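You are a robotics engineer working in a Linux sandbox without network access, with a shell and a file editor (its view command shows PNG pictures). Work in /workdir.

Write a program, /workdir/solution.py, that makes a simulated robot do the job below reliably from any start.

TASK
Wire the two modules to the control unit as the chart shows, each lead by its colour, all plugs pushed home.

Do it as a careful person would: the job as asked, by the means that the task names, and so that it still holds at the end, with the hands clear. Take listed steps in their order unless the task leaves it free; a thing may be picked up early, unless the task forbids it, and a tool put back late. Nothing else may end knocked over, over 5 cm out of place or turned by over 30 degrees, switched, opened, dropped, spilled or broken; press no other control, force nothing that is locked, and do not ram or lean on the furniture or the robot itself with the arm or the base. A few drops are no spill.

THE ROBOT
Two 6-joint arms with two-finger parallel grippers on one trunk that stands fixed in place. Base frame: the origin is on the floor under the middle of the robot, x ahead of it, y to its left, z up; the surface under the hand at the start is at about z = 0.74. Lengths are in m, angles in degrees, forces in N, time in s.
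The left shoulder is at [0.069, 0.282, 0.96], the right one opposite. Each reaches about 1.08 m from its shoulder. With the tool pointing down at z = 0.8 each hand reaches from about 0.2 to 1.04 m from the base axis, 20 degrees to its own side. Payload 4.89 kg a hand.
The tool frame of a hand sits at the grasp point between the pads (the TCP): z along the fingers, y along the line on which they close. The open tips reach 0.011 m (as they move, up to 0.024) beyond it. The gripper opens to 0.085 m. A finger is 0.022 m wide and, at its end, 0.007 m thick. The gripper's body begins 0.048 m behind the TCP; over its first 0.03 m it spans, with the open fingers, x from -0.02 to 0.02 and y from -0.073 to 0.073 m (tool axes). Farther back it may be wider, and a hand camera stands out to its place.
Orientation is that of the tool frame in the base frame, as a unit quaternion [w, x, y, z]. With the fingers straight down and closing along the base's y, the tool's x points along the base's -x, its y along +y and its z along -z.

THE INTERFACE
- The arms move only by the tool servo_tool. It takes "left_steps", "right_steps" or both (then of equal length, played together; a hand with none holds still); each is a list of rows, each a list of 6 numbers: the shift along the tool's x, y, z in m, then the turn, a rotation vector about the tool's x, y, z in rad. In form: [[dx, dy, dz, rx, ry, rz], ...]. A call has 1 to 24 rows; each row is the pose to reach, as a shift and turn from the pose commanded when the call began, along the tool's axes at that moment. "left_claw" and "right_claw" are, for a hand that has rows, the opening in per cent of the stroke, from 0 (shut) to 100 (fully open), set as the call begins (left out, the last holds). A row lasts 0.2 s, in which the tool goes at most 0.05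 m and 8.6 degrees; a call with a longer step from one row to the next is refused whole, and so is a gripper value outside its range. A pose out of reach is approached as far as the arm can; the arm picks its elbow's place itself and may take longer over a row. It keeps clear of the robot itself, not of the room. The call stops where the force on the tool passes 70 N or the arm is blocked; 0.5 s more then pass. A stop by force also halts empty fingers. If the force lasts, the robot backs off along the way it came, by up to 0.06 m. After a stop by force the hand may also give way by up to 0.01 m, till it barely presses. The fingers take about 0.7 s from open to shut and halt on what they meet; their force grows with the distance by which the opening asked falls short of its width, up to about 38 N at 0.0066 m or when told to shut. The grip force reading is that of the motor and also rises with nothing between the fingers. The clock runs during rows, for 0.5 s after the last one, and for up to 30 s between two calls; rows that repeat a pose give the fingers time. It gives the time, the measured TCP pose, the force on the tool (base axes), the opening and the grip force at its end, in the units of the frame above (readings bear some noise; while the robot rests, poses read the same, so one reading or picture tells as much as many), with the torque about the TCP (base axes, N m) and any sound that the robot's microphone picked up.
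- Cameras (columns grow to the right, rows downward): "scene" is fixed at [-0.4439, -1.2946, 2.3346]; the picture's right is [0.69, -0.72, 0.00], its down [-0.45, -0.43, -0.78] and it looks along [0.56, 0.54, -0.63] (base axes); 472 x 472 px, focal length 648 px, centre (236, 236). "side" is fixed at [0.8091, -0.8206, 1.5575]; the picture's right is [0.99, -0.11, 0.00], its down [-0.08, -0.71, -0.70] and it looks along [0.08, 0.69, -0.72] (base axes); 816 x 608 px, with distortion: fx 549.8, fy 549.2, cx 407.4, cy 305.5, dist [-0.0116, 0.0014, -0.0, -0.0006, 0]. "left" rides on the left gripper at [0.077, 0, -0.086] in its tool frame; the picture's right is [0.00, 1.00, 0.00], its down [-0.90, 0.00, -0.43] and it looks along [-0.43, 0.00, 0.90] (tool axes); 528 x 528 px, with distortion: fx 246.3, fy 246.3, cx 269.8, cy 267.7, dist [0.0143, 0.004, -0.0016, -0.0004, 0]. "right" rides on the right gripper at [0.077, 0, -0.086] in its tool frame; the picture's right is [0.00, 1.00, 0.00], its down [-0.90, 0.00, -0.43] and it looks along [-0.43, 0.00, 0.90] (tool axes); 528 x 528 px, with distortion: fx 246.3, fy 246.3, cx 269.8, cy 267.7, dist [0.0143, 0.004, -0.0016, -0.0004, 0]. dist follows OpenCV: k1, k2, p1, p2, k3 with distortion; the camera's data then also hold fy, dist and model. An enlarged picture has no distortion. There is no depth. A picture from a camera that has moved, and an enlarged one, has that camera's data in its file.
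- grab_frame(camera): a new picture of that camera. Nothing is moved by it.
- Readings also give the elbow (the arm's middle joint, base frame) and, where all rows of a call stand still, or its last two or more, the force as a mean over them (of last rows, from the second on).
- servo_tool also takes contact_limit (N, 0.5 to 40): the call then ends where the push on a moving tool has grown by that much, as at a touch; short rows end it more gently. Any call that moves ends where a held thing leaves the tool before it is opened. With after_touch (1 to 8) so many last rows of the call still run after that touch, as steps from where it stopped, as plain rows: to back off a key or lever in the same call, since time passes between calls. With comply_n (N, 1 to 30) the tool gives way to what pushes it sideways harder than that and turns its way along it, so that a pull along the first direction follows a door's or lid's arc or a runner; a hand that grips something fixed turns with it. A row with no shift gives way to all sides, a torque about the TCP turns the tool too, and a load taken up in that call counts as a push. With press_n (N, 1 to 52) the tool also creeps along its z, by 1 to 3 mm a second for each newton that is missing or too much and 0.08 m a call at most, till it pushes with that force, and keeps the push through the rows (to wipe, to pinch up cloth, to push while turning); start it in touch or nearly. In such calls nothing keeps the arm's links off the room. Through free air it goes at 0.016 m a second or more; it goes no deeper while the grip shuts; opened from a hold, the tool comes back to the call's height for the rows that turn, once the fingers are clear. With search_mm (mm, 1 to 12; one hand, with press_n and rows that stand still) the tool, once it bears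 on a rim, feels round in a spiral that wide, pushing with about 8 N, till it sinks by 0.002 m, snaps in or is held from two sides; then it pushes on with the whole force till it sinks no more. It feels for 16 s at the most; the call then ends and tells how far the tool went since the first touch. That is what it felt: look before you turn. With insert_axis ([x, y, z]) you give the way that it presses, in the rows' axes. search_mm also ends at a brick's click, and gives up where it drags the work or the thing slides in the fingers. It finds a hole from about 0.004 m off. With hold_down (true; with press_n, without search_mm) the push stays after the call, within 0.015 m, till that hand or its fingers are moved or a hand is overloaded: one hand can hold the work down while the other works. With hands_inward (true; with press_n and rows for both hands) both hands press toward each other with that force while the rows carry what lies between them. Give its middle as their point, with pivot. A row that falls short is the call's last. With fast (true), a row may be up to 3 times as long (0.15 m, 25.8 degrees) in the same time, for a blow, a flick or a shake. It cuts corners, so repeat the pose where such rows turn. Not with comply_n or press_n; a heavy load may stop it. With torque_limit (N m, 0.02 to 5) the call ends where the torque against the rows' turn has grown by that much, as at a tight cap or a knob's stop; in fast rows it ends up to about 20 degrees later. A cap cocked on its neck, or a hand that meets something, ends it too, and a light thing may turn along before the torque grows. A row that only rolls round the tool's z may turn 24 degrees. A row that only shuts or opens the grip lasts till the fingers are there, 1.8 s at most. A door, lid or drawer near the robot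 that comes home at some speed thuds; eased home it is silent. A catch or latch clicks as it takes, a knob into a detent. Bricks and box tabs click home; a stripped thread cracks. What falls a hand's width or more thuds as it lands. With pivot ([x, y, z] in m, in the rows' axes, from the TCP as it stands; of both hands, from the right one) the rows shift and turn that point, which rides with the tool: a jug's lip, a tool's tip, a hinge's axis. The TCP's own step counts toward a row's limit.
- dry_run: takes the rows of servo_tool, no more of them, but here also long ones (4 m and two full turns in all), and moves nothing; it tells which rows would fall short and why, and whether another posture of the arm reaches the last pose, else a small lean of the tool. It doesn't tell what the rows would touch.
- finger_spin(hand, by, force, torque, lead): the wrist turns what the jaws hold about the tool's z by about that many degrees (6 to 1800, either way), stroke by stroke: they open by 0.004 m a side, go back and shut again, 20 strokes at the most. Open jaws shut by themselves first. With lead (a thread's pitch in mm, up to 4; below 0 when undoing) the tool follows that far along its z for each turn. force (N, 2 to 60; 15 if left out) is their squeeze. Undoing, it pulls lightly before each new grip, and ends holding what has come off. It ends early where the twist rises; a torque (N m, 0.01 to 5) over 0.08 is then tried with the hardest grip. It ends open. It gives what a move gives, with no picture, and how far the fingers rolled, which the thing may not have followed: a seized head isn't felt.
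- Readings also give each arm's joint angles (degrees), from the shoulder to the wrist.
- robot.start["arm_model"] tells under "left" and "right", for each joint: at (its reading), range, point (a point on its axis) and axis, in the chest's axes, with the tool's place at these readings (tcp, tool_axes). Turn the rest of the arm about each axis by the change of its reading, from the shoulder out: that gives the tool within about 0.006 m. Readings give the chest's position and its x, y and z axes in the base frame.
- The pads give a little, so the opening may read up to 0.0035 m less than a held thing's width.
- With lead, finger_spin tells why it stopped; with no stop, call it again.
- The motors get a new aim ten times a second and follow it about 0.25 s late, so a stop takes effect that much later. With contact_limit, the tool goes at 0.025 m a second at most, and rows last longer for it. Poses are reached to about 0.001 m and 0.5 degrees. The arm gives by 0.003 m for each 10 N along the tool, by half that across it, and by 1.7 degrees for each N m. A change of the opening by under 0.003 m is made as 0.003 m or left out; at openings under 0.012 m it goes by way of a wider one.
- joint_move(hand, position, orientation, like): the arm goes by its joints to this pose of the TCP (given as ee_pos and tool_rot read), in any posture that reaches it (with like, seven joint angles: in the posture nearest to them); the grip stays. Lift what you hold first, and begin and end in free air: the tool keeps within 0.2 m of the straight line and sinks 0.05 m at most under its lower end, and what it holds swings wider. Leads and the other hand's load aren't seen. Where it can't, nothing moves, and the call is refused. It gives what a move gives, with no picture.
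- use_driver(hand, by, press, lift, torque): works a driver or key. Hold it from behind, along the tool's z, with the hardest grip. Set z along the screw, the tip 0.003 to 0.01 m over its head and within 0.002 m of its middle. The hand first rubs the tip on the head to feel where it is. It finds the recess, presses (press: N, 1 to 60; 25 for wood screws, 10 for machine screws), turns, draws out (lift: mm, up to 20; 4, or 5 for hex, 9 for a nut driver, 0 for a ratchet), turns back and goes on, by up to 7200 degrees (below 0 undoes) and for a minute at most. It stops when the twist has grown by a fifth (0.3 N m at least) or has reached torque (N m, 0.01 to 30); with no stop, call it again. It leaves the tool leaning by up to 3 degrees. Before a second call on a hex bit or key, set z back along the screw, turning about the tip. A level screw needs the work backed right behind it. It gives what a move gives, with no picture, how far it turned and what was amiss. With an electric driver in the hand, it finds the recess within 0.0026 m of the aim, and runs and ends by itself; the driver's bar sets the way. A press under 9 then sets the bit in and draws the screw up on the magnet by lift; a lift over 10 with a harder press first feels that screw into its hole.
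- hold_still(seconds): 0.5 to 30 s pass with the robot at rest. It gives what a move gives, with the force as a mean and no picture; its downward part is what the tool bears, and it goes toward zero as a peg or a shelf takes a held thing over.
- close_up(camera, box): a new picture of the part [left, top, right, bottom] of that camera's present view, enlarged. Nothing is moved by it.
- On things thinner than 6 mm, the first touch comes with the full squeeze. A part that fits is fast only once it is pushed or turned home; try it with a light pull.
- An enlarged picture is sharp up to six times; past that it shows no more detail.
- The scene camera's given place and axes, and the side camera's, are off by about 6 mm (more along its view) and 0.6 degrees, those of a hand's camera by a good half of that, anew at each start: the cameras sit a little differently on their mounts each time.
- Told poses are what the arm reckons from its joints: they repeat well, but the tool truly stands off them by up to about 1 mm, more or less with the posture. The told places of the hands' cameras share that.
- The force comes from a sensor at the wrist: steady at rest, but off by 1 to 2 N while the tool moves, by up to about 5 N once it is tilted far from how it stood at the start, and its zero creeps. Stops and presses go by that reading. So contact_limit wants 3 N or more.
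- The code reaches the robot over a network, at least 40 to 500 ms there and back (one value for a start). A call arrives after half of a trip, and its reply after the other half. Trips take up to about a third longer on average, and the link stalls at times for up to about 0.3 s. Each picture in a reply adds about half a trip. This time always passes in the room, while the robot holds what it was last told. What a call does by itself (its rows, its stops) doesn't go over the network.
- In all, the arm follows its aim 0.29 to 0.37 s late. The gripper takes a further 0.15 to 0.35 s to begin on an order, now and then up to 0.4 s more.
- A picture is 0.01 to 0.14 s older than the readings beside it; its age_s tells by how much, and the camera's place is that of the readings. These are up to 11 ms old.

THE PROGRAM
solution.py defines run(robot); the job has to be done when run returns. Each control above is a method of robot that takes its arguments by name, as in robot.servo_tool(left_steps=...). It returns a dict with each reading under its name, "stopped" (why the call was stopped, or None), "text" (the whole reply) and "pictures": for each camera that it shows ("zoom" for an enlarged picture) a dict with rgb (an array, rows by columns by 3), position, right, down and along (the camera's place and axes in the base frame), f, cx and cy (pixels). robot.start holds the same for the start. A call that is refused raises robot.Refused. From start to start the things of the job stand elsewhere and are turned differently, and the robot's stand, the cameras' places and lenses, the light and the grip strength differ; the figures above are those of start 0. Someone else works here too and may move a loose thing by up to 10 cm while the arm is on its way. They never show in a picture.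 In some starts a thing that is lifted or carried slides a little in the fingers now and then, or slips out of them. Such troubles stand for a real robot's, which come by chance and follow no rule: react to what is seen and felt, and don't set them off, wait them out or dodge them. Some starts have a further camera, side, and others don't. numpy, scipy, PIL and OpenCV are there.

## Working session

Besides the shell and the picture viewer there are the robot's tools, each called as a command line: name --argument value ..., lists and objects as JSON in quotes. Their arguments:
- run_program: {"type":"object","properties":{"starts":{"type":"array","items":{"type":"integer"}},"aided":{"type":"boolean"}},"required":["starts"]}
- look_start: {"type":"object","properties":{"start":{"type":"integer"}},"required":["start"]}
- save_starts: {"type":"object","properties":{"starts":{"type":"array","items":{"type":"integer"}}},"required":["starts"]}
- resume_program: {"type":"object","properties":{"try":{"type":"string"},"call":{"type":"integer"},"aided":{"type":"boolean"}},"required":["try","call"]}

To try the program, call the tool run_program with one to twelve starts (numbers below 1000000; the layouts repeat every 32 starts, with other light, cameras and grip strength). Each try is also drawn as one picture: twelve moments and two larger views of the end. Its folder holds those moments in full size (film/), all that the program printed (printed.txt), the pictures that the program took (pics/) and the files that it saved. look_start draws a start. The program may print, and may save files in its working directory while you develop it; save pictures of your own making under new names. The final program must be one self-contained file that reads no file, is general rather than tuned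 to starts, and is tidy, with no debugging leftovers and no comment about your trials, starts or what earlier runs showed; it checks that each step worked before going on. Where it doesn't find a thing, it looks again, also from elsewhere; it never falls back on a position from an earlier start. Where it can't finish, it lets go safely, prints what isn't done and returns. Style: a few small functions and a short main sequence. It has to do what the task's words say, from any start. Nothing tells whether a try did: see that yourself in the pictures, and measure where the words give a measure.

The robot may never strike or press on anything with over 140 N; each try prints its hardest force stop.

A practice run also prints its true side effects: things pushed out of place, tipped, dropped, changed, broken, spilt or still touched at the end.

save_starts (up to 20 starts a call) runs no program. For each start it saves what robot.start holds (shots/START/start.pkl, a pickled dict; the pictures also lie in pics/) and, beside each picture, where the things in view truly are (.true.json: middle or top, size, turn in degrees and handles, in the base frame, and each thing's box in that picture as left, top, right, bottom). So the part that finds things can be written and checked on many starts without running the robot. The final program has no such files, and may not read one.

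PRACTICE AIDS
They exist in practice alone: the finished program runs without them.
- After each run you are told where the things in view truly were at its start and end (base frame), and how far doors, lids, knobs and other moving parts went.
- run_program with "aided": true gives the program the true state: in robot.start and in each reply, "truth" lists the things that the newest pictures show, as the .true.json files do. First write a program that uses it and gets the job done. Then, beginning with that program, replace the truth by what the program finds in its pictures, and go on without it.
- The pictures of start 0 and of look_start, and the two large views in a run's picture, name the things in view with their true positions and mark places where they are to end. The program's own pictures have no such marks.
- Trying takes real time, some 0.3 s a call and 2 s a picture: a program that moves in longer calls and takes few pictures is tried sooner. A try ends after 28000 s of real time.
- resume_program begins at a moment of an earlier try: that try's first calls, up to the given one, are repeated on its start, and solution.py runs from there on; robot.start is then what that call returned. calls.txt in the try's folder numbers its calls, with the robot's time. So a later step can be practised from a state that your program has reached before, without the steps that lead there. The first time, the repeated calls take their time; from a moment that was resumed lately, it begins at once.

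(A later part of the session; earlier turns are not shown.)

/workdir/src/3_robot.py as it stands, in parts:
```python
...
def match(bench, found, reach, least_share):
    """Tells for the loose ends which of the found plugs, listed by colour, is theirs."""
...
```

```bash
cd /workdir; cat src/4_job.py; cat src/dev.txt; cat build.py
```

```text
# ---------------------------------------------------------------- taking and laying plugs

def grasp(yaw, tilt):
    """A tool's pose in a plug's frame. With yaw 0 or 180 it takes the sides, with 90 the body's ends."""
    lean = np.radians(abs(tilt))
    lowest = 0.0015 if yaw % 180 == 0 else 0.013 - FINGER_HALF_WIDTH * np.sin(lean)
    height = lowest - BODY[2] + FINGER_TIP * np.cos(lean) + FINGER_HALF_WIDTH * np.sin(lean)
    back = -0.002 if yaw % 180 == 0 else 0
    return tool_down((back, 0, 0), yaw, tilt) @ pose((0, 0, -height / np.cos(lean)))


def levelled(plug):
    """A lying plug's pose as the closing fingers will square it up."""
    pitch = -np.degrees(np.arcsin(plug[2, 0]))
    if abs(pitch) < 5 and plug[2, 3] < BENCH + BODY[2] + 0.0025:
        return pose((*plug[:2, 3], BENCH + BODY[2]), heading(plug))
    return pose((*plug[:2, 3], max(plug[2, 3], BENCH + BODY[2])), heading(plug), np.clip(pitch, -20, 20))


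def turn_left_to_do(end, plug):
    """By how much a plug has to turn to face the boxes without a loop in its lead."""
    return (end.side * heading(plug) + 60) % 360 - 60


def fits(bench, end, tool, opening):
    """Whether the gripper has room in that pose, beside the boxes and the other plugs."""
    points = apply(tool, gripper_points(opening))
    fingers = apply(tool, grid((-0.007, 0, 0.007), (-opening / 2 - 0.004, opening / 2 + 0.004), (0.02, 0.005, -0.01)))
    others = [other.pose for other in bench.lying(end)] + [bench.seat(other) for other in bench.ends if other.home]
    nearest = min((np.linalg.norm(fingers[:, None] - apply(other, grid(np.linspace(-0.014, 0.018, 5), [0], [0])),
                                  axis=-1).min() for other in others), default=1)
    return bench.gap(points) > 0.004 and points[8:, 2].min() > BENCH + 0.005 and nearest > 0.0125


def choose_grasp(bench, end, goal, plugging):
    """The best hand, grasp and opening that can take a plug where it lies and bring it to the goal."""
    styles = [(0, 15), (0, 25), (0, 7), (0, 33)]
    if not plugging:
        styles += [(180, 15), (180, 0), (0, -10), (180, 28), (0, -25), (90, 15), (-90, 15), (90, 30), (-90, 30)]
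    plug = levelled(end.pose)
    hands = sorted(bench.hands.values(), key=lambda hand: -hand.side * (plug[1, 3] + goal[1, 3] - 2 * bench.middle))
    for hand, play, (yaw, tilt) in product(hands, (0.014, 0.008), styles):
        hold, opening = grasp(yaw, tilt), 2 * BODY[0 if yaw % 180 else 1] + play
        start, finish = plug @ hold, goal @ hold
        turn = end.side * (turn_left_to_do(end, goal) - turn_left_to_do(end, plug))
        if (hand.plug is None and abs(tool_yaw(finish) - tool_yaw(start) - turn) < 90
                and all(hand.reaches(tool) for tool in (start, raised(start, 0.09), finish, raised(finish, 0.06)))
                and fits(bench, end, start, opening) and (plugging or fits(bench, end, finish, opening))):
            return hand, hold, opening
    return None


def examine(bench, end, view, reach):
    """Measures a loose plug in a close view."""
    twins = [other.pose for other in bench.lying(end) if other.colour == end.colour]
    plugs = [(plug, share) for plug, share in plugs_in(bench, view, end.colour, end.pose[:3, 3], reach)
             if all(apart(plug, twin) > min(0.015, apart(plug, end.pose)) for twin in twins)]
    guess = max(plugs, key=lambda plug: plug[1] - 5 * apart(plug[0], end.pose))[0] if plugs else end.pose
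    flat, flat_share = fit_plug([view], end.colour, pose((*guess[:2, 3], BENCH + BODY[2]), heading(guess)), LYING)
    plug, share = flat, flat_share
    if flat_share[0] < 0.85:
        tries = [fit_plug([view], end.colour, raised(guess, up) @ pose(roll=roll), ANYHOW)
                 for up, roll in ((0, 0), (0.003, 30), (0.003, 60))]
        plug, share = max(tries + [(flat, [flat_share[0] + 0.05])], key=lambda result: result[1][0])
    note("  examine", end, show(flat), np.round(flat_share, 2), *([] if plug is flat else [show(plug), np.round(share, 2)]))  # DEV
    if share[0] < 0.45:
        raise Retry(f"the {end} isn't where it was")
    return plug


def measure_hold(end):
    """Measures how the plug sits in the fingers."""
    hand = end.hand
    expected = hand.pose @ hand.plug
    view = hand.look(expected[:3, 3], 0.024)
    tries = [fit_plug([view], end.colour, expected, HELD, (0.003, 0.0015, 0.0008, 0.0005))]
    if tries[0][1][0] < 0.45:
        tries += [fit_plug([view], end.colour, expected @ pose((x, 0, z), pitch=pitch), HELD)
                  for x, z, pitch in product((-0.004, 0.004), (-0.003, 0.002), (-12, 12))]
    plug, shares = max(tries, key=lambda result: result[1][0])
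    note("  hold", show(inverse(expected) @ plug), round(shares[0], 2), len(tries), "width", hand.width)  # DEV
    if shares[0] < 0.3:
        raise Retry(f"the {end} isn't seen in the fingers")
    hand.plug = inverse(hand.pose) @ plug


def take(bench, end, goal, plugging):
    """Looks at a plug from close by and grips it, fit for that goal. Tells whether any grasp fits."""
    for height, reach in ((0.09, 0.08), (0.035, 0.04), (0.035, 0.04), (0.035, 0.04)):
        choice = choose_grasp(bench, end, goal, plugging)
        if choice is None:
            return False
        hand, hold, opening = choice
        bench.go(hand, raised(levelled(end.pose) @ hold, height), opening)
        view = hand.look(end.pose[:3, 3], reach)
        before, end.pose = end.pose, examine(bench, end, view, reach + 0.02)
        if height < 0.05 and apart(before, end.pose) < 0.004:
            break
    plug = levelled(end.pose)
    beside = apply(placed(plug, (*plug[:2, 3], BENCH + CABLE / 2)),
                   grid(np.linspace(-0.014, 0.014, 8), np.r_[-0.024:-0.0135:0.002, 0.014:0.0245:0.002], [0]))
    floor = BENCH + 0.001 + CABLE * (view.shows_lead(beside).sum() > 2)
    tool = raised(plug @ hold, max(0, floor - apply(plug @ hold, gripper_points(0.017))[:8, 2].min()))
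    hand.feel_to(tool)
    hand.grip(0)
    hand.plug, end.hand = inverse(hand.pose) @ plug, hand
    note("  gripped", hand.name, hand.width, "off", show(inverse(plug) @ hand.pose @ inverse(hold)), hand.force, "yaw", round(tool_yaw(hold)), "tilt", round(np.degrees(np.arccos(-hold[2, 2]))), "floor", round(floor - BENCH, 4))  # DEV
    if abs(hand.width - 2 * np.abs(hold[:3, 1]) @ BODY) > 0.0025:
        let_go(end)
        raise Retry(f"the fingers didn't close on the {end}")
    return True


def let_go(end, relief=(0, 0, 0)):
    """Opens the fingers, giving way by the relief, and lifts the hand off."""
    hand = end.hand
    end.pose, end.hand, hand.plug = hand.pose @ hand.plug, None, None
    hand.shift(relief, opening=max(hand.width + 0.011, 0.028))
    hand.move(raised(hand.pose, 0.07), step=0.025)


def carry(end, *goals):
    """Moves a held plug through these poses."""
    hand = end.hand
    hand.move(*[goal @ inverse(hand.plug) for goal in goals], step=0.025)
    if hand.width < 0.012:
        raise Retry(f"the {end} slipped out")


def lay(end, goal):
    """Carries a held plug over the other leads and sets it down."""
    hand = end.hand
    carry(end, raised(hand.pose @ hand.plug, 0.035), raised(goal, 0.035), raised(goal, 0.01))
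    hand.feel_to(goal @ inverse(hand.plug))
    let_go(end)


def set_down(bench, end):
    """Frees the hand that holds, or has lost, this plug."""
    hand = end.hand
    if hand is None:
        return
    plug = hand.pose @ hand.plug
    try:
        if hand.width > 0.012 and plug[2, 3] > BENCH + 0.015:
            x = min(plug[0, 3], bench.face(plug[1, 3] - 0.05, plug[1, 3] + 0.05) - 0.085)
            carry(end, placed(plug, (x, *plug[1:3, 3])))
            hand.feel_to(raised(hand.pose, BENCH + BODY[2] - plug[2, 3]))
    except Retry as trouble:
        print(trouble)
    let_go(end)


# ---------------------------------------------------------------- rearranging leads

def segment_distance(point, starts, finish):
    along = np.clip(((point - starts) * (finish - starts)).sum(1) / ((finish - starts) ** 2).sum(1), 0, 1)
    return np.linalg.norm(point - starts - along[:, None] * (finish - starts), axis=1)


def crowding(bench, end, places):
    """A cost for laying a plug at these places (x, y): on other leads, near other plugs or at the bench's edge."""
    view = bench.overviews[LEFT if places[:, 1].mean() > bench.middle else RIGHT]
    footprint = grid(np.linspace(-0.018, 0.018, 13), np.linspace(-0.02, 0.02, 5), [BENCH + CABLE / 2])
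    cost = 0.6 * view.shows_lead(np.pad(places, ((0, 0), (0, 1)))[:, None] + footprint).mean(1)
    cost += 4 * np.maximum(bench.edge + 0.04 - places[:, 0], 0)
    for other in bench.lying(end):
        cost += 4 * np.maximum(0.048 - np.linalg.norm(places - other.pose[:2, 3], axis=1), 0)
    return cost


def relocate(bench, end, places, yaws, costs):
    """Lays a plug at the cheapest of these places (x, y) to which a hand can bring it."""
    for index in np.argsort(costs)[:80:4]:
        goal = pose((*places[index], BENCH + BODY[2]), yaws[index])
        if take(bench, end, goal, False):
            note("  lay", end, show(goal), "cost", round(costs[index], 3))  # DEV
            lay(end, goal)
            return
    raise Retry(f"no hand can get at the {end}")


def under_short_lead(bench, end, places):
    """How deep these places (x, y) lie in the area that the short lead on that side will span."""
    outermost = bench.seat(bench.leads[0][0] if end.side == LEFT else bench.leads[1][1])
    beyond = end.side * (places[:, 1] - outermost[1, 3])
    return np.maximum(np.minimum(0.14 - (outermost[0, 3] - places[:, 0]), 0.055 - beyond), 0)


def move_out(bench, end):
    """Lays a long lead's plug outside the short lead's span, so that its own lead covers no other plug."""
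    here = end.pose[:2, 3]
    places = here + grid(np.arange(-0.22, 0.02, 0.005), end.side * np.arange(-0.04, 0.11, 0.01))
    behind = np.array([np.mean([here[0], end.other.pose[0, 3]]), here[1] - 0.33 * end.side])
    costs = 3 * under_short_lead(bench, end, places) + crowding(bench, end, places)
    costs += 0.25 * np.linalg.norm(places - here, axis=1) + np.maximum(end.side * (places[:, 1] - here[1]), 0)
    for other in bench.lying(end):
        costs += 4 * np.maximum(0.035 - segment_distance(other.pose[:2, 3], places, behind), 0)
    relocate(bench, end, places, np.degrees(np.arctan2(*(places - behind).T[::-1])), costs)


def clear_front(bench):
    """Moves those plugs of the long leads that the short leads would cover, the foremost first."""
    ends = [end for end in bench.ends if end.colour not in SHORT_LEADS]
    tries = dict.fromkeys(ends, 0)
    survey(bench, ends)
    while in_the_way := [end for end in ends if end.seen and tries[end] < 2 and
                         under_short_lead(bench, end, end.pose[None, :2, 3])[0] > 0.018 + 0.02 * tries[end]]:
        end = min(in_the_way, key=lambda end: end.pose[0, 3])
        note("== clear", end, show(end.pose))  # DEV
        try:
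            move_out(bench, end)
            tries[end] += 1
        except Retry as trouble:
            print(trouble)
            set_down(bench, end)
            tries[end] += 0.5
        survey(bench, [end])


def make_ready(bench, end):
    """Lays a plug so that a hand can take it the right way for its socket."""
    plug, seat = levelled(end.pose), bench.seat(end)
    turn = turn_left_to_do(end, plug)
    y = np.clip(np.clip(plug[1, 3], seat[1, 3] - 0.38, seat[1, 3] + 0.38), bench.middle - 0.42, bench.middle + 0.42)
    face = bench.face(y - 0.1, y + 0.1)
    wish = np.array([np.clip(plug[0, 3], face - 0.13, face - 0.08), y])
    places = wish + grid(np.arange(-0.04, 0.011, 0.005), np.arange(-0.08, 0.081, 0.01))
    costs = np.linalg.norm(places - wish, axis=1) + crowding(bench, end, places)
    if end.other.home:
        anchor = bench.seat(end.other)
        costs += 3 * np.maximum(np.linalg.norm(places - anchor[:2, 3], axis=1) - max(apart(plug, anchor), 0.18), 0)
    note("make_ready", end, show(plug), "turn", round(turn))  # DEV
    yaw = end.side * np.clip(turn, 0, 45 if end.other.home and end.colour in SHORT_LEADS else 80)
    relocate(bench, end, places, np.full(len(places), yaw), costs)


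def fetch(bench, end):
    """Gets a plug into a hand, held the right way for its socket."""
    for _ in range(3):
        if turn_left_to_do(end, end.pose) < 135 and take(bench, end, bench.seat(end), True):
            return
        make_ready(bench, end)
        survey(bench, [end])
    raise Retry(f"the {end} can't be taken the right way")


# ---------------------------------------------------------------- plugging in

def locate_box(bench, hand, end):
    """Looks at an end's box; returns the picture and the plug's pose when home, as this hand sees it."""
    box = bench.boxes[end.box]
    view = hand.look(apply(box, (0, 0.7 * LABELS[end.box][end.socket][0], SOCKET_HEIGHT)), 0.09)
    seen, share = fit_box(view, end.box, box)
    note("  box", end.box, show(inverse(box) @ seen), round(share, 2))  # DEV
    if share < 0.15:
        seen = search_box(hand.look(), end.box, box[1, 3])
        if seen is None:
            raise Retry(f"box {end.box} isn't where it was")
    bench.boxes[end.box] = placed(seen, (*seen[:2, 3], BENCH))
    return view, end.seat(seen)


def bring_to_socket(bench, end):
    """Carries a held plug to just before its socket; returns the plug's pose when home."""
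    hand, plug = end.hand, end.hand.pose @ end.hand.plug
    over = bench.seat(end) @ pose((-0.045, 0, 0.06))
    x = bench.face(plug[1, 3], over[1, 3]) - 0.065
    lifted = placed(plug, (*plug[:2, 3], max(plug[2, 3], over[2, 3] - 0.02)))
    other = bench.hands[-hand.side]
    if other.plug is None and hand.side * (over[1, 3] - other.pose[1, 3]) < 0.4:
        other.park()
    carry(end, lifted, placed(lifted, (min(x, plug[0, 3]), *lifted[1:3, 3])),
          placed(over, (min(x, over[0, 3]), *over[1:3, 3])), over)
    _, seat = locate_box(bench, hand, end)
    before = seat @ pose((-NOSE[end.colour] - 0.014, 0, 0))
    carry(end, raised(before, 0.05), before)
    return seat


def line_up(end, seat):
    """Sets a held plug's nose just before its socket."""
    hand = end.hand
    goal = seat @ pose((-NOSE[end.colour] - 0.003, 0, 0))
    for _ in range(3):
        before = hand.plug
        measure_hold(end)
        for _ in range(3):
            carry(end, goal)
            off = untwist(inverse(goal) @ hand.pose @ hand.plug)
            if np.abs(off[1:3]).max() < 0.0005:
                break
        if np.linalg.norm(untwist(inverse(before) @ hand.plug) / np.repeat([0.004, 0.08], 3)) < 1:
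            break
    note("  lined up", np.round(off * 1000, 1))  # DEV


def push_home(end, seat):
    """Pushes a lined-up plug in till it snaps; a box that slides is followed to the rail. Tells if it snapped."""
    hand, axis, zero = end.hand, seat[:3, 0], end.hand.force

    def way_to_go():
        return (seat[:3, 3] - (hand.pose @ hand.plug)[:3, 3]) @ axis

    hand.shift(axis * (way_to_go() - 0.004))
    for _ in range(30):
        force = hand.force - zero
        push = -force @ axis
        note("    push", round(way_to_go() * 1000, 1), np.round(force, 1), hand.snapped, hand.width)  # DEV
        if hand.snapped:
            hand.shift(axis * 0.0015)
            return True
        if push > 52 or (push > 14 and way_to_go() > NOSE[end.colour] - 0.0025) or hand.width < 0.012:
            break
        if hand.shift(axis * 0.003 + 0.0001 * (force + push * axis)):
            break
    return False


def is_home(bench, hand, end):
    """Whether a look shows the plug flush in its socket."""
    view, seat = locate_box(bench, hand, end)
    plug, shares = fit_plug([view], end.colour, seat, (0.004, 0.0005, 0.0005, 0.02, 0.02, 0.02))
    note("  is_home", end, show(inverse(seat) @ plug), round(shares[0], 2))  # DEV
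    return shares[0] > 0.25 and (inverse(seat) @ plug)[0, 3] > -0.002


def plug_in(bench, end):
    """Puts a held plug into its socket and lets go of it."""
    hand = end.hand
    seat = bring_to_socket(bench, end)
    for _ in range(3):
        line_up(end, seat)
        if push_home(end, seat):
            break
        hand.shift(-0.025 * seat[:3, 0])
    else:
        raise Retry(f"the {end} didn't snap in")
    let_go(end, 0.00025 * max(-hand.force @ seat[:3, 0] - 5, 0) * -seat[:3, 0])
    end.home = True
    is_home(bench, hand, end)  # DEV


def connect(bench, end, look_first=False):
    """Gets one end of a lead home, with fresh looks and tries as needed."""
    for attempt in range(5):
        note("== connect", end, attempt)  # DEV
        try:
            if end.hand is None:
                if (attempt or look_first or not end.seen) and not survey(bench, [end]):
                    raise Retry(f"the {end} isn't seen")
                fetch(bench, end)
            plug_in(bench, end)
            return
        except Retry as trouble:
            print(trouble)
            set_down(bench, end)


def match_blue_ends(bench, end):
    """Tugs at a held blue plug to see which of the far plugs hangs on its lead."""
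    far = [other for other in bench.ends if other.colour == "blue" and other.side != end.side and other.loose]
    if len(far) < 2:
        return
    survey(bench, far)
    before = [other.pose for other in far]
    for _ in range(6):
        plug = end.hand.pose @ end.hand.plug
        carry(end, pose((0, 0.02 * end.side, 0)) @ placed(plug, (*plug[:2, 3], max(plug[2, 3], BENCH + 0.014))))
        survey(bench, far)
        ways = [apart(old, other.pose) for old, other in zip(before, far)]
        note("  tug", np.round(ways, 4))  # DEV
        if max(ways) > 0.008 and max(ways) > 3 * min(ways):
            if far[int(np.argmax(ways))] is not end.other:
                far[0].pose, far[1].pose = far[1].pose, far[0].pose
            return
    raise Retry("the blue leads can't be told apart")


def wire_blue_lead(bench, lead):
    """Takes both ends of a blue lead, so that neither strays or is mistaken, and plugs in the right one first."""
    left, right = lead
    for attempt in range(4):
        note("== blue lead", left, attempt)  # DEV
        try:
            rivals = [end for end in bench.ends if end.colour == "blue" and end.side == LEFT and end.loose]
            survey(bench, rivals)
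            for end, plug in zip(rivals, sorted((end.pose for end in rivals), key=lambda plug: plug[1, 3])):
                end.pose = plug
            fetch(bench, left)
            match_blue_ends(bench, left)
            survey(bench, [right])
            fetch(bench, right)
            plug = left.hand.pose @ left.hand.plug
            x = min(plug[0, 3], bench.face(bench.middle, plug[1, 3]) - 0.1)
            y = np.clip(plug[1, 3], bench.seat(right)[1, 3] + 0.3, bench.seat(right)[1, 3] + 0.38)
            carry(left, raised(plug, 0.04), pose((x, y, BENCH + 0.06), 70))
            break
        except Retry as trouble:
            print(trouble)
            set_down(bench, right)
            set_down(bench, left)
    connect(bench, right)
    connect(bench, left)


def wire_short_lead(bench, lead):
    """Brings a short lead round from beside its module, outer plug first, with the other trailing."""
    first, second = sorted(lead, key=lambda end: end.box != "unit")
    survey(bench, lead)
    if abs(first.pose[1, 3] - bench.middle) < abs(second.pose[1, 3] - bench.middle):
        first.pose, second.pose = second.pose, first.pose
    connect(bench, first)
    if first.home:
        second.pose = bench.seat(first) @ pose((-0.1, 0.15 * second.side, 0))
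    connect(bench, second, look_first=True)


def run(robot):
    bench = Bench(robot)
    red, black, orange, link_between_modules, link_to_unit = bench.leads
    find_boxes(bench)
    clear_front(bench)
    wire_short_lead(bench, red)
    wire_short_lead(bench, black)
    connect(bench, orange[0], look_first=True)
    wire_blue_lead(bench, link_between_modules)
    wire_blue_lead(bench, link_to_unit)
    connect(bench, orange[1], look_first=True)
    for hand in bench.hands.values():
        hand.park()
    for end in bench.ends:
        if not end.home:
            print(f"Not done: the {end} isn't home.")



# ---- development aids
import time, collections
DEV = {"calls": 0, "time": collections.Counter(), "sim": 0, "pic": ""}


def show(frame):
    e = Rotation.from_matrix(frame[:3, :3]).as_euler("ZYX", degrees=True)
    return "[%.1f %.1f %.1f|%.0f %.0f %.0f]" % (*(frame[:3, 3] * 1000), *e)


def note(*items):
    import re
    print("#%d" % DEV["calls"], re.sub(r"np\.float64\(([^)]*)\)", r"\1", " ".join(str(i) for i in items)).replace("'", ""), flush=True)


class Spy:
    def __init__(self, robot):
        self.robot, self.start, self.Refused = robot, robot.start, robot.Refused

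    def __getattr__(self, name):
        def call(**kw):
            DEV["calls"] += 1
            if DEV["calls"] > 800:
                raise SystemError("too many calls")
            t = time.time()
            reply = getattr(self.robot, name)(**kw)
            DEV["time"][name] += round(time.time() - t, 1)
            if "heard" in reply["text"] and "snap" not in reply["text"]:
                note("   HEARD", reply["text"][reply["text"].index("heard"):][:60].replace("\n", " "))
            if name in ("grab_frame", "close_up"):
                import os
                from PIL import Image
                os.makedirs("calls", exist_ok=True)
                for picture in reply["pictures"].values():
                    Image.fromarray(picture["rgb"]).save("calls/%03d.jpg" % DEV["calls"], quality=88)
            return reply
        return call


real_run = run


def run(robot):
    import builtins, io, contextlib, traceback, warnings
    warnings.simplefilter("ignore")
    t = time.time()
    with open("log.txt", "w", buffering=1) as f, contextlib.redirect_stdout(f):
        try:
            real_run(Spy(robot))
        except Exception:
            traceback.print_exc(file=f)
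        note("real time", time.strftime("%H:%M:%S", time.gmtime(t)), round(time.time() - t), {k: round(v) for k, v in DEV["time"].items()})
    lines = open("log.txt").read().split("\n")
    print("\n".join([l[:150] for l in lines if l and not l.startswith("#")][-6:]), lines[-2])
import sys,glob
s=''.join(open(f).read() for f in sorted(glob.glob('/workdir/src/[0-9]*.py')))
if 'final' in sys.argv:
    s=''.join(l for l in s.splitlines(True) if '# DEV' not in l)
else:
    s+=open('/workdir/src/dev.txt').read()
open('/workdir/solution.py','w').write(s)
compile(s,'solution.py','exec')
```

```bash
cd /workdir; cat tmp/brief.py; ls runs; for s in 0 1; do echo "=========== $s"; grep -E "==|hold|push|lined|is_home|gripped|STOP|HEARD|box " runs/010_start$s/log.txt | cut -c1-150 | python3 -c "
import sys,re
out=[];p=[]
for l in sys.stdin:
    m=re.match(r'#(\d+)\s+push (\S+) \[(.*)\] (\w+)',l)
    if m:
        f=[float(x) for x in m.group(3).split()]
        p.append('%s:(%.0f,%.0f,%.0f)%s'%(m.group(2),*f,'S' if m.group(4)=='True' else ''))
    else:
        if p: print('      push',' '.join(p)); p=[]
        print(l.rstrip())
"; done
```

```text
import sys,re
for f in sys.argv[1:]:
    print('=====',f); out=[];push=[]
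    for l in open(f):
        l=l.rstrip()
        m=re.match(r'#(\d+)\s+push (\S+) \[\s*(\S+)\s+(\S+)\s+(\S+)\s*\](.*)',l)
        if m: push.append('%s:%.0f,%.0f,%.0f%s'%(m[2],-float(m[3]),float(m[4]),float(m[5]),'!' if 'True' in m[6] else '')); continue
        if push: print('      push',' '.join(push)); push=[]
        if re.search(r'calibrated|survey \d \[\]|lined up',l): continue
        m=re.search(r'examine .*\] \[([\d.]+)\]$',l)
        if m and float(m[1])>.75 and l.count('|')==1: continue
        print(re.sub(r' plug for| width.*','',l)[:170])
002_start1
003_start0
004_start0
005_start0
006_start0
007_start0
008_start0
009_start0
009_start1
009_start2
010_start0
010_start1
010_start2
010_start3
010_start4
010_start5
=========== 0
#27 == clear orange plug for A - [761.2 192.1 747.8|93 -1 -2]
#33   gripped left 0.03 off [0.2 -0.2 0.0|0 -0 0] [0.9 0.1 0.1] yaw -90 tilt 15 floor 0.007
#41 == clear blue plug for unit LINK [847.4 -215.8 747.6|-81 -2 3]
#48   gripped right 0.03 off [0.7 -0.2 0.4|0 -0 -0] [-0.2  1.3  1.5] yaw 90 tilt 15 floor 0.007
#57 == connect red plug for unit + 0
#63   gripped left 0.0168 off [0.5 0.3 0.8|-0 -0 0] [0.3 0.6 0.4] yaw 180 tilt 15 floor 0.001
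#76   gripped left 0.0168 off [0.2 -0.3 -0.2|-0 0 0] [ 0.6 -0.4  0.3] yaw 0 tilt 15 floor 0.001
#79   box unit [-0.6 -0.1 0.9|-1 0 0] 0.34
#81   hold [2.2 0.9 -0.1|-1 -2 0] 0.5 1 width 0.0173
#82   lined up [-0.2  0.2  0.4  0.6 -2.5  3.4]
      push 5.7:(-7,1,1) 4.1:(-10,1,2) 0.6:(-8,2,1) -0.7:(-14,3,3)S
#90   box unit [-0.3 0.2 1.2|0 0 0] 0.66
#90   is_home red plug for unit + [0.0 0.0 0.0|-0 1 0] 0.94
#90 == connect red plug for A + 0
#99   gripped left 0.0173 off [1.0 -0.1 -0.1|0 -0 -0] [-0.1  0.   0.9] yaw 0 tilt 15 floor 0.007
#101   box A [0.8 0.1 1.0|0 0 0] 0.34
#103   hold [-2.9 0.9 3.3|-1 -19 0] 0.38 9 width 0.0168
#105   hold [0.7 -0.0 -3.8|0 21 0] 0.52 9 width 0.0168
#107   hold [-0.7 -0.1 0.4|-0 0 -0] 0.59 1 width 0.0168
#108   lined up [ 0.3 -0.5  0.1  3.3  3.  -4.4]
      push 7.9:(-11,-0,4) 6.4:(-17,0,5) 3.4:(-17,1,3) 1.8:(-23,0,4)S
#116   box A [-0.6 -0.1 0.8|-0 0 0] 0.73
#116   is_home red plug for A + [-0.3 -0.1 0.0|1 0 0] 0.97
#118 == connect black plug for unit - 0
#125   gripped right 0.0173 off [0.0 0.3 0.3|0 0 0] [-0.3 -1.1 -0.5] yaw 0 tilt 15 floor 0.001
#138   gripped right 0.0168 off [0.0 0.7 0.3|-0 0 -0] [-0.2 -0.6  0.2] yaw 0 tilt 15 floor 0.001
#141   box unit [0.7 0.8 0.8|1 0 0] 0.31
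#143   hold [2.0 0.5 -2.0|1 -4 -0] 0.65 1 width 0.0173
#147   hold [-0.0 0.1 -0.0|0 0 0] 0.55 1 width 0.0173
#148   lined up [ 0.5 -0.1  0.4  1.6 -4.2 -3.6]
      push 5.9:(-4,-0,1) 4.5:(-9,-1,2) 3.6:(-16,-2,2) 1.2:(-18,-2,1) -1.2:(-20,-3,1)S
#157   box unit [-0.4 -0.6 0.9|0 0 0] 0.67
#157   is_home black plug for unit - [-0.5 0.2 -0.1|-0 0 0] 0.63
#157 == connect black plug for B - 0
#166    STOP right stopped in row 4 (right hand): the force on the tool changed [-0.1  1.2  0.6]
#168   gripped right 0.0 off [-0.5 -0.2 5.5|0 1 0] [-0.2  1.3  0.2] yaw 90 tilt 15 floor 0.007
#170 == connect black plug for B - 1
#180   gripped right 0.03 off [0.3 -0.0 0.2|0 0 0] [0.2 1.3 1.1] yaw 90 tilt 15 floor 0.007
#182    STOP right stopped in row 2 (right hand): the force on the tool changed [0.  1.6 3.3]
#194   gripped right 0.0168 off [0.2 0.5 5.5|-0 0 0] [0.2 1.1 0.5] yaw 0 tilt 15 floor 0.007
#196   box B [-0.4 1.1 0.7|0 0 0] 0.25
#198   hold [1.5 0.3 0.9|0 4 0] 0.52 1 width 0.0173
#199   lined up [-0.5 -0.3  0.1  5.7 -1.7 -2.3]
      push 5.2:(-7,-2,1) 3.6:(-11,-3,2) 2.8:(-16,-2,4) 2.3:(-23,-4,3) -1.8:(-22,-2,1)S
#208   box B [-0.8 -1.1 0.8|-0 0 0] 0.59
#208   is_home black plug for B - [-0.1 0.6 0.2|-2 0 0] 0.52
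#208 == connect orange plug for A - 0
#217   gripped left 0.0173 off [0.7 0.5 4.4|-0 0 0] [-0.3 -0.3  1.1] yaw 0 tilt 15 floor 0.007
#219   box A [0.7 0.6 1.1|0 0 0] 0.31
#221   hold [0.9 1.4 0.1|0 -2 -0] 0.52 1 width 0.0173
#222   lined up [ 0.5  0.1 -0.5  3.3 -2.4  1.7]
      push 6.4:(-7,-0,4) 4.7:(-12,0,5) 4.0:(-17,1,4) 0.3:(-15,0,3)S
#230   box A [-0.5 -0.1 0.8|-0 0 0] 0.56
#230   is_home orange plug for A - [-0.7 0.1 1.1|0 -0 1] 0.97
#230 == blue lead blue plug for A OUT 0
#239   gripped left 0.0173 off [-0.2 0.1 -0.2|-0 0 -0] [-0.3  0.   0.9] yaw 0 tilt 15 floor 0.001
#252   gripped left 0.0168 off [-0.5 0.3 -0.0|0 0 -0] [-0.6  0.7  0.8] yaw 0 tilt 15 floor 0.001
#268   gripped right 0.0168 off [1.0 -0.1 0.4|-0 -0 -0] [ 0.2 -0.1 -0.2] yaw 0 tilt 15 floor 0.001
#269 == connect blue plug for B IN 0
#271   box B [2.3 -0.8 1.2|0 0 0] 0.28
#273   hold [0.2 -0.5 0.7|0 0 -0] 0.47 1 width 0.0173
#275   lined up [-0.1 -0.1  0.4 -2.5 -2.4 -2.6]
      push 6.4:(-10,-2,0) 5.1:(-15,-3,2) 0.8:(-12,-3,1)S
#282   box B [-0.5 -0.5 1.1|-0 0 0] 0.56
#282   is_home blue plug for B IN [-0.1 0.1 0.2|0 1 0] 0.97
#282 == connect blue plug for A OUT 0
#285   box A [0.4 -0.9 1.1|0 0 0] 0.27
#287   hold [0.7 1.1 -0.3|-0 -6 -0] 0.52 1 width 0.0168
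#290   hold [-0.4 0.3 0.4|0 1 -0] 0.58 1 width 0.0168
#293   lined up [ 0.5 -0.  -0.  -3.8 -2.7 -2.7]
      push 6.4:(-7,0,2) 5.4:(-14,2,4) 4.1:(-20,0,5) 4.1:(-26,0,5) -0.2:(-23,1,4)S
#302   box A [-0.3 0.2 1.2|-0 0 0] 0.65
#302   is_home blue plug for A OUT [-0.3 -0.1 0.5|0 1 1] 0.97
#302 == blue lead blue plug for A IN 0
#311   gripped left 0.0168 off [-0.2 0.5 -0.0|0 -0 0] [ 0.2 -0.2  0.4] yaw 0 tilt 15 floor 0.001
#319   gripped right 0.0168 off [0.0 -0.0 -0.1|0 0 0] [ 0.1  0.1 -0.2] yaw 0 tilt 15 floor 0.001
#320 == connect blue plug for unit LINK 0
#322   box unit [1.2 -0.1 1.0|0 0 0] 0.27
#324   hold [0.0 -0.2 0.8|1 -2 -0] 0.45 1 width 0.0173
#325   lined up [-0.1  0.3  0.1  0.6  5.3  4.2]
      push 6.8:(-9,-3,4) 5.9:(-16,-5,6) 3.7:(-17,-5,3) 0.7:(-18,-4,3)S
#333   box unit [-0.6 -0.3 1.1|-0 0 0] 0.76
#333   is_home blue plug for unit LINK [-0.2 0.2 0.1|0 1 0] 0.97
#333 == connect blue plug for A IN 0
#336   box A [0.6 -0.7 1.1|0 0 0] 0.18
#338   hold [0.4 1.2 0.6|-0 -1 0] 0.53 1 width 0.0173
#341   lined up [-0.1 -0.2  0.2 -0.9  3.9  8.3]
      push 6.7:(-7,-1,1) 4.9:(-14,-0,4) 4.3:(-18,0,4) 0.1:(-17,1,2)S
#349   box A [-0.5 0.3 1.0|-0 0 0] 0.5
#349   is_home blue plug for A IN [-0.2 -0.4 0.2|1 1 1] 0.97
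#349 == connect orange plug for B + 0
#357   gripped right 0.0173 off [0.0 0.5 -0.0|0 -0 0] [0.8 0.2 0.5] yaw 0 tilt 15 floor 0.001
#359   box B [-0.4 1.7 1.2|-0 0 0] 0.29
#361   hold [0.5 0.6 1.0|1 -1 -0] 0.55 1 width 0.0168
#363   lined up [-0.3 -0.1 -0.3 -1.8 -2.8 -1.9]
      push 5.9:(-9,-1,3) 4.6:(-14,-1,3) 0.4:(-11,-0,1)S
#370   box B [-0.3 -0.7 1.0|-0 0 0] 0.67
#370   is_home orange plug for B + [-0.5 0.1 0.6|-0 1 0] 0.97
=========== 1
#27 == clear blue plug for unit LINK [796.0 -139.8 747.2|-88 -1 5]
#33   gripped right 0.0301 off [-0.2 -0.4 -0.0|-0 0 -0] [-0.2 -1.1  2.6] yaw 90 tilt 15 floor 0.007
#34    STOP right stopped in row 5 (right hand): the held thing left the tool; [ 0.2 -0.7 -0.8]
#39 == clear blue plug for unit LINK [795.2 -142.4 746.6|-86 1 4]
#45   gripped right 0.0301 off [-0.2 -0.2 0.4|-0 -0 0] [ 0.5 -0.9  0.7] yaw 90 tilt 15 floor 0.007
#54 == connect red plug for unit + 0
#60   gripped left 0.0167 off [0.4 0.0 0.1|0 -0 -0] [ 0.  -0.9  0.8] yaw 180 tilt 15 floor 0.001
#73   gripped left 0.0167 off [0.1 0.1 -0.3|0 -0 0] [ 0.  -0.7  0.9] yaw 0 tilt 15 floor 0.001
#76   box unit [0.4 0.0 1.0|0 0 0] 0.33
#78   hold [0.7 0.6 0.4|-0 -3 -0] 0.48 1 width 0.0167
#79   lined up [ 0.   0.1  0.   0.5 -0.8 -7.6]
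      push 6.8:(-10,1,3) 5.3:(-14,2,2) 4.0:(-20,2,4) -0.9:(-14,0,3)S
#87   box unit [-0.0 0.2 1.0|-0 0 0] 0.69
#87   is_home red plug for unit + [0.1 -0.0 -0.1|-0 -0 -0] 0.95
#87 == connect red plug for A + 0
#96   gripped left 0.0229 off [0.1 -0.1 -0.2|0 0 -0] [0.1 0.1 0.3] yaw 0 tilt 15 floor 0.007
#98 == connect red plug for A + 1
#107   gripped left 0.0223 off [-0.2 -0.3 0.3|0 -0 -0] [ 0.3 -0.3  0.2] yaw 0 tilt 15 floor 0.007
#109 == connect red plug for A + 2
#118   gripped left 0.0223 off [-0.2 0.2 -0.3|-0 -0 0] [ 0.3 -0.3  0.4] yaw 0 tilt 15 floor 0.007
#120 == connect red plug for A + 3
#129   gripped left 0.0173 off [-0.5 -0.4 0.4|0 0 -0] [ 0.  -0.1  1.2] yaw 0 tilt 15 floor 0.007
#131   box A [0.7 0.2 1.0|0 0 0] 0.33
#133   hold [1.7 -0.2 -4.3|0 4 0] 0.52 1 width 0.0173
#135   hold [0.6 0.1 -0.6|0 -0 0] 0.48 1 width 0.0173
#136   lined up [ 0.9 -0.1 -0.4  3.7 -7.   3.9]
      push 5.8:(-6,1,1) 4.1:(-9,1,2) 3.1:(-15,2,3) -0.5:(-13,2,2)S
#144   box A [-0.8 0.0 0.8|-0 0 0] 0.75
#144   is_home red plug for A + [-0.2 0.1 0.5|-0 2 0] 0.95
#146 == connect black plug for unit - 0
#152   gripped right 0.0167 off [-0.2 -0.0 -0.1|-0 -0 0] [-0.4 -1.   0.2] yaw 180 tilt 15 floor 0.001
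#165   gripped right 0.0167 off [0.0 0.2 0.0|0 0 0] [-1.1 -1.2  0.1] yaw 0 tilt 15 floor 0.001
#168   box unit [-3.1 -1.3 3.1|-1 0 0] 0.19
#170   hold [3.0 0.1 -2.5|0 -4 -0] 0.62 1 width 0.0173
#172   hold [0.4 0.3 -0.1|0 -0 -0] 0.62 1 width 0.0173
#173   lined up [-0.2  0.1 -0.2 -2.1  1.  -2.6]
      push 4.2:(0,-0,-1) 1.7:(-3,1,-0) -0.4:(-4,1,-3) -1.6:(-9,1,-2) -2.0:(-15,0,-2) -3.0:(-25,-3,2) -3.4:(-30,-2,2) -5.7:(-32,-2,1) -6.6:(-38,-2,1) -9.7:(-38,-2,-0)S
#187   box unit [3.5 1.3 0.8|1 0 0] 0.67
#187   is_home black plug for unit - [-0.1 0.2 -0.0|-0 0 0] 0.63
#187 == connect black plug for B - 0
#195   gripped right 0.0167 off [-0.9 0.3 0.2|0 -0 0] [-0.6 -0.7  0.2] yaw 0 tilt 15 floor 0.001
#197   box B [-0.1 -1.3 1.3|-0 0 0] 0.24
#199   hold [2.5 0.2 -1.7|-0 -6 0] 0.58 1 width 0.0167
#203   hold [0.7 0.2 -0.6|-0 -1 0] 0.5 1 width 0.0167
#205   lined up [-0.2  0.4  0.3 -2.9  0.6  4.3]
      push 5.2:(-3,2,-1) 3.6:(-8,2,1) 2.1:(-15,1,2) 1.8:(-22,0,3) 0.5:(-28,0,2) -1.4:(-32,-3,2) -7.5:(-21,-4,-2) -7.8:(-31,-5,1) -9.9:(-32,-6,2)S
#218   box B [7.6 -3.3 0.8|3 0 0] 0.58
#218   is_home black plug for B - [-0.5 1.1 0.2|-2 0 1] 0.55
#218 == connect orange plug for A - 0
#226   gripped left 0.0173 off [-0.6 0.4 0.1|-0 0 -0] [ 0.2 -0.2  1. ] yaw 0 tilt 15 floor 0.001
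#228   box A [1.0 0.7 1.2|0 0 0] 0.28
#230   hold [3.3 0.7 -0.9|0 -4 -0] 0.58 1 width 0.0173
#233   hold [-0.1 0.1 0.4|0 -0 -0] 0.62 1 width 0.0173
#234   lined up [ 0.5 -0.2 -0.4 -7.9  4.1  5.5]
      push 5.5:(-6,0,1) 3.8:(-10,1,2) 3.1:(-16,2,3) -0.6:(-15,1,2)S
#242   box A [-0.8 0.0 0.9|-0 0 0] 0.54
#242   is_home orange plug for A - [-1.4 -0.1 1.5|0 -0 -0] 0.97
#242 == blue lead blue plug for A OUT 0
#251   gripped left 0.0167 off [-0.1 0.3 0.1|-0 -0 -0] [-0.1 -0.2  0.4] yaw 0 tilt 7 floor 0.001
#270   gripped right 0.0173 off [-0.3 1.2 0.3|0 0 0] [-1.5 -0.8  0.9] yaw 0 tilt 15 floor 0.001
#271 == connect blue plug for B IN 0
#273   box B [0.5 -1.9 0.8|-0 0 0] 0.24
#275   hold [1.6 1.4 0.8|0 1 0] 0.6 1 width 0.0173
#276   lined up [ 0.4 -0.2  0.1 -1.6  1.4 -4.5]
      push 6.0:(-6,2,1) 4.6:(-11,-0,3) 1.7:(-11,-1,1) -0.1:(-15,-2,2)S
#284   box B [-0.8 0.2 0.9|0 0 0] 0.56
#284   is_home blue plug for B IN [-0.1 -0.0 0.4|0 1 -0] 0.97
#284 == connect blue plug for A OUT 0
#287   box A [0.5 -1.1 1.3|-0 0 0] 0.23
#289   hold [0.8 0.6 1.3|0 -0 -0] 0.52 1 width 0.0173
#290   lined up [ 0.  -0.1 -0.4 -6.   2.8  2.5]
      push 5.5:(-6,2,1) 3.9:(-11,0,3) 0.6:(-8,1,1)S
#297   box A [-0.4 -0.1 1.1|0 0 0] 0.66
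#297   is_home blue plug for A OUT [-0.3 -0.1 0.4|-0 1 -0] 0.97
#297 == blue lead blue plug for A IN 0
#306   gripped left 0.0173 off [-0.6 0.1 -0.1|-0 0 0] [ 0.6 -1.1  0.4] yaw 0 tilt 15 floor 0.001
#314   gripped right 0.0167 off [-0.1 -0.1 6.3|-0 0 0] [-0.7 -0.3  0.1] yaw 0 tilt 15 floor 0.007
#315 == connect blue plug for unit LINK 0
#317   box unit [0.4 -0.7 0.9|0 0 0] 0.37
#319   hold [3.5 -0.0 -1.0|-0 -2 0] 0.52 1 width 0.0173
#321   hold [0.2 0.2 -0.1|-0 0 -0] 0.52 1 width 0.0173
#322   lined up [ 0.5  0.5  0.4  5.5  3.8 -0.5]
      push 6.7:(-5,-1,0) 4.4:(-10,-2,2) 4.4:(-18,-4,2) 3.7:(-27,-4,1) 3.5:(-34,-5,3) 3.4:(-38,-5,3) 0.7:(-40,-2,2) -4.6:(-34,-2,2) -5.8:(-39,-3,1) -8.0:(-40,-2,2) -8.0:(-50,-3,2) -8.0:(-56,-4,3)
#336   hold [-10.7 -0.1 2.0|0 3 0] 0.45 1 width 0.0173
#340   hold [-4.7 -0.0 0.2|0 -0 -0] 0.68 1 width 0.0173
#344   hold [0.0 -0.2 0.1|0 -0 0] 0.68 1 width 0.0173
#346   lined up [-0.1  0.4  0.1 -4.5 -3.7  0.5]
      push 14.1:(-27,0,3)
#349   hold [-0.4 0.2 0.2|-0 -0 0] 0.7 1 width 0.0167
#350   lined up [-0.5  0.4  0.2  4.   3.2 -1.5]
      push 7.3:(-12,-3,2) 7.3:(-19,-4,4) 7.4:(-28,-6,5) 7.4:(-37,-6,4) 7.3:(-46,-7,5) 7.3:(-55,-7,6)
#359    STOP right stopped in row 4 (right hand): the force on the tool changed [-0.5 -0.2  1.5]
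#362 == connect blue plug for unit LINK 1
#370   gripped right 0.0167 off [0.7 0.6 0.2|0 0 -0] [-0.5 -0.9  0.4] yaw 0 tilt 15 floor 0.001
#372   box unit [-0.3 -0.8 1.0|0 0 0] 0.29
#374   hold [2.6 0.6 0.0|-0 1 -0] 0.55 1 width 0.0167
#375   lined up [-0.3 -0.1  0.1 -2.1 -3.4 -2.4]
      push 5.3:(-4,0,1) 4.5:(-10,-3,1) 3.3:(-18,-4,2) -0.4:(-14,-0,2)S
#383   box unit [-0.3 0.5 0.9|-0 0 0] 0.76
#383   is_home blue plug for unit LINK [-0.1 0.1 0.2|0 1 -0] 0.9
#383 == connect blue plug for A IN 0
#386   box A [0.2 -0.6 1.1|0 0 0] 0.22
#388   hold [1.6 0.7 0.6|0 -1 -0] 0.6 1 width 0.0173
#389   lined up [-0.3  0.   0.1 -2.  -2.9  1.5]
      push 5.8:(-6,0,2) 4.9:(-12,1,3) 3.5:(-19,1,3) -0.7:(-15,1,2)S
#397   box A [-0.9 0.2 1.3|-0 0 0] 0.52
#397   is_home blue plug for A IN [-0.1 -0.2 0.5|-0 1 0] 0.97
#397 == connect orange plug for B + 0
#405   gripped right 0.0167 off [0.7 -0.5 -0.5|-0 -0 -0] [-0.9 -0.5 -0.7] yaw 0 tilt 15 floor 0.001
#407   box B [0.6 1.2 1.0|-0 0 0] 0.28
#409   hold [1.8 -0.2 -0.0|-0 -1 0] 0.55 1 width 0.0173
#410   lined up [-0.3 -0.2 -0.5  3.   3.4  2. ]
      push 6.7:(-8,-1,3) 5.2:(-14,-2,4) 4.2:(-20,-3,4) 0.0:(-14,-1,2)S
#418   box B [-0.4 0.1 0.8|-0 0 0] 0.68
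#418   is_home orange plug for B + [-0.4 0.1 0.7|-0 1 -0] 0.97
```

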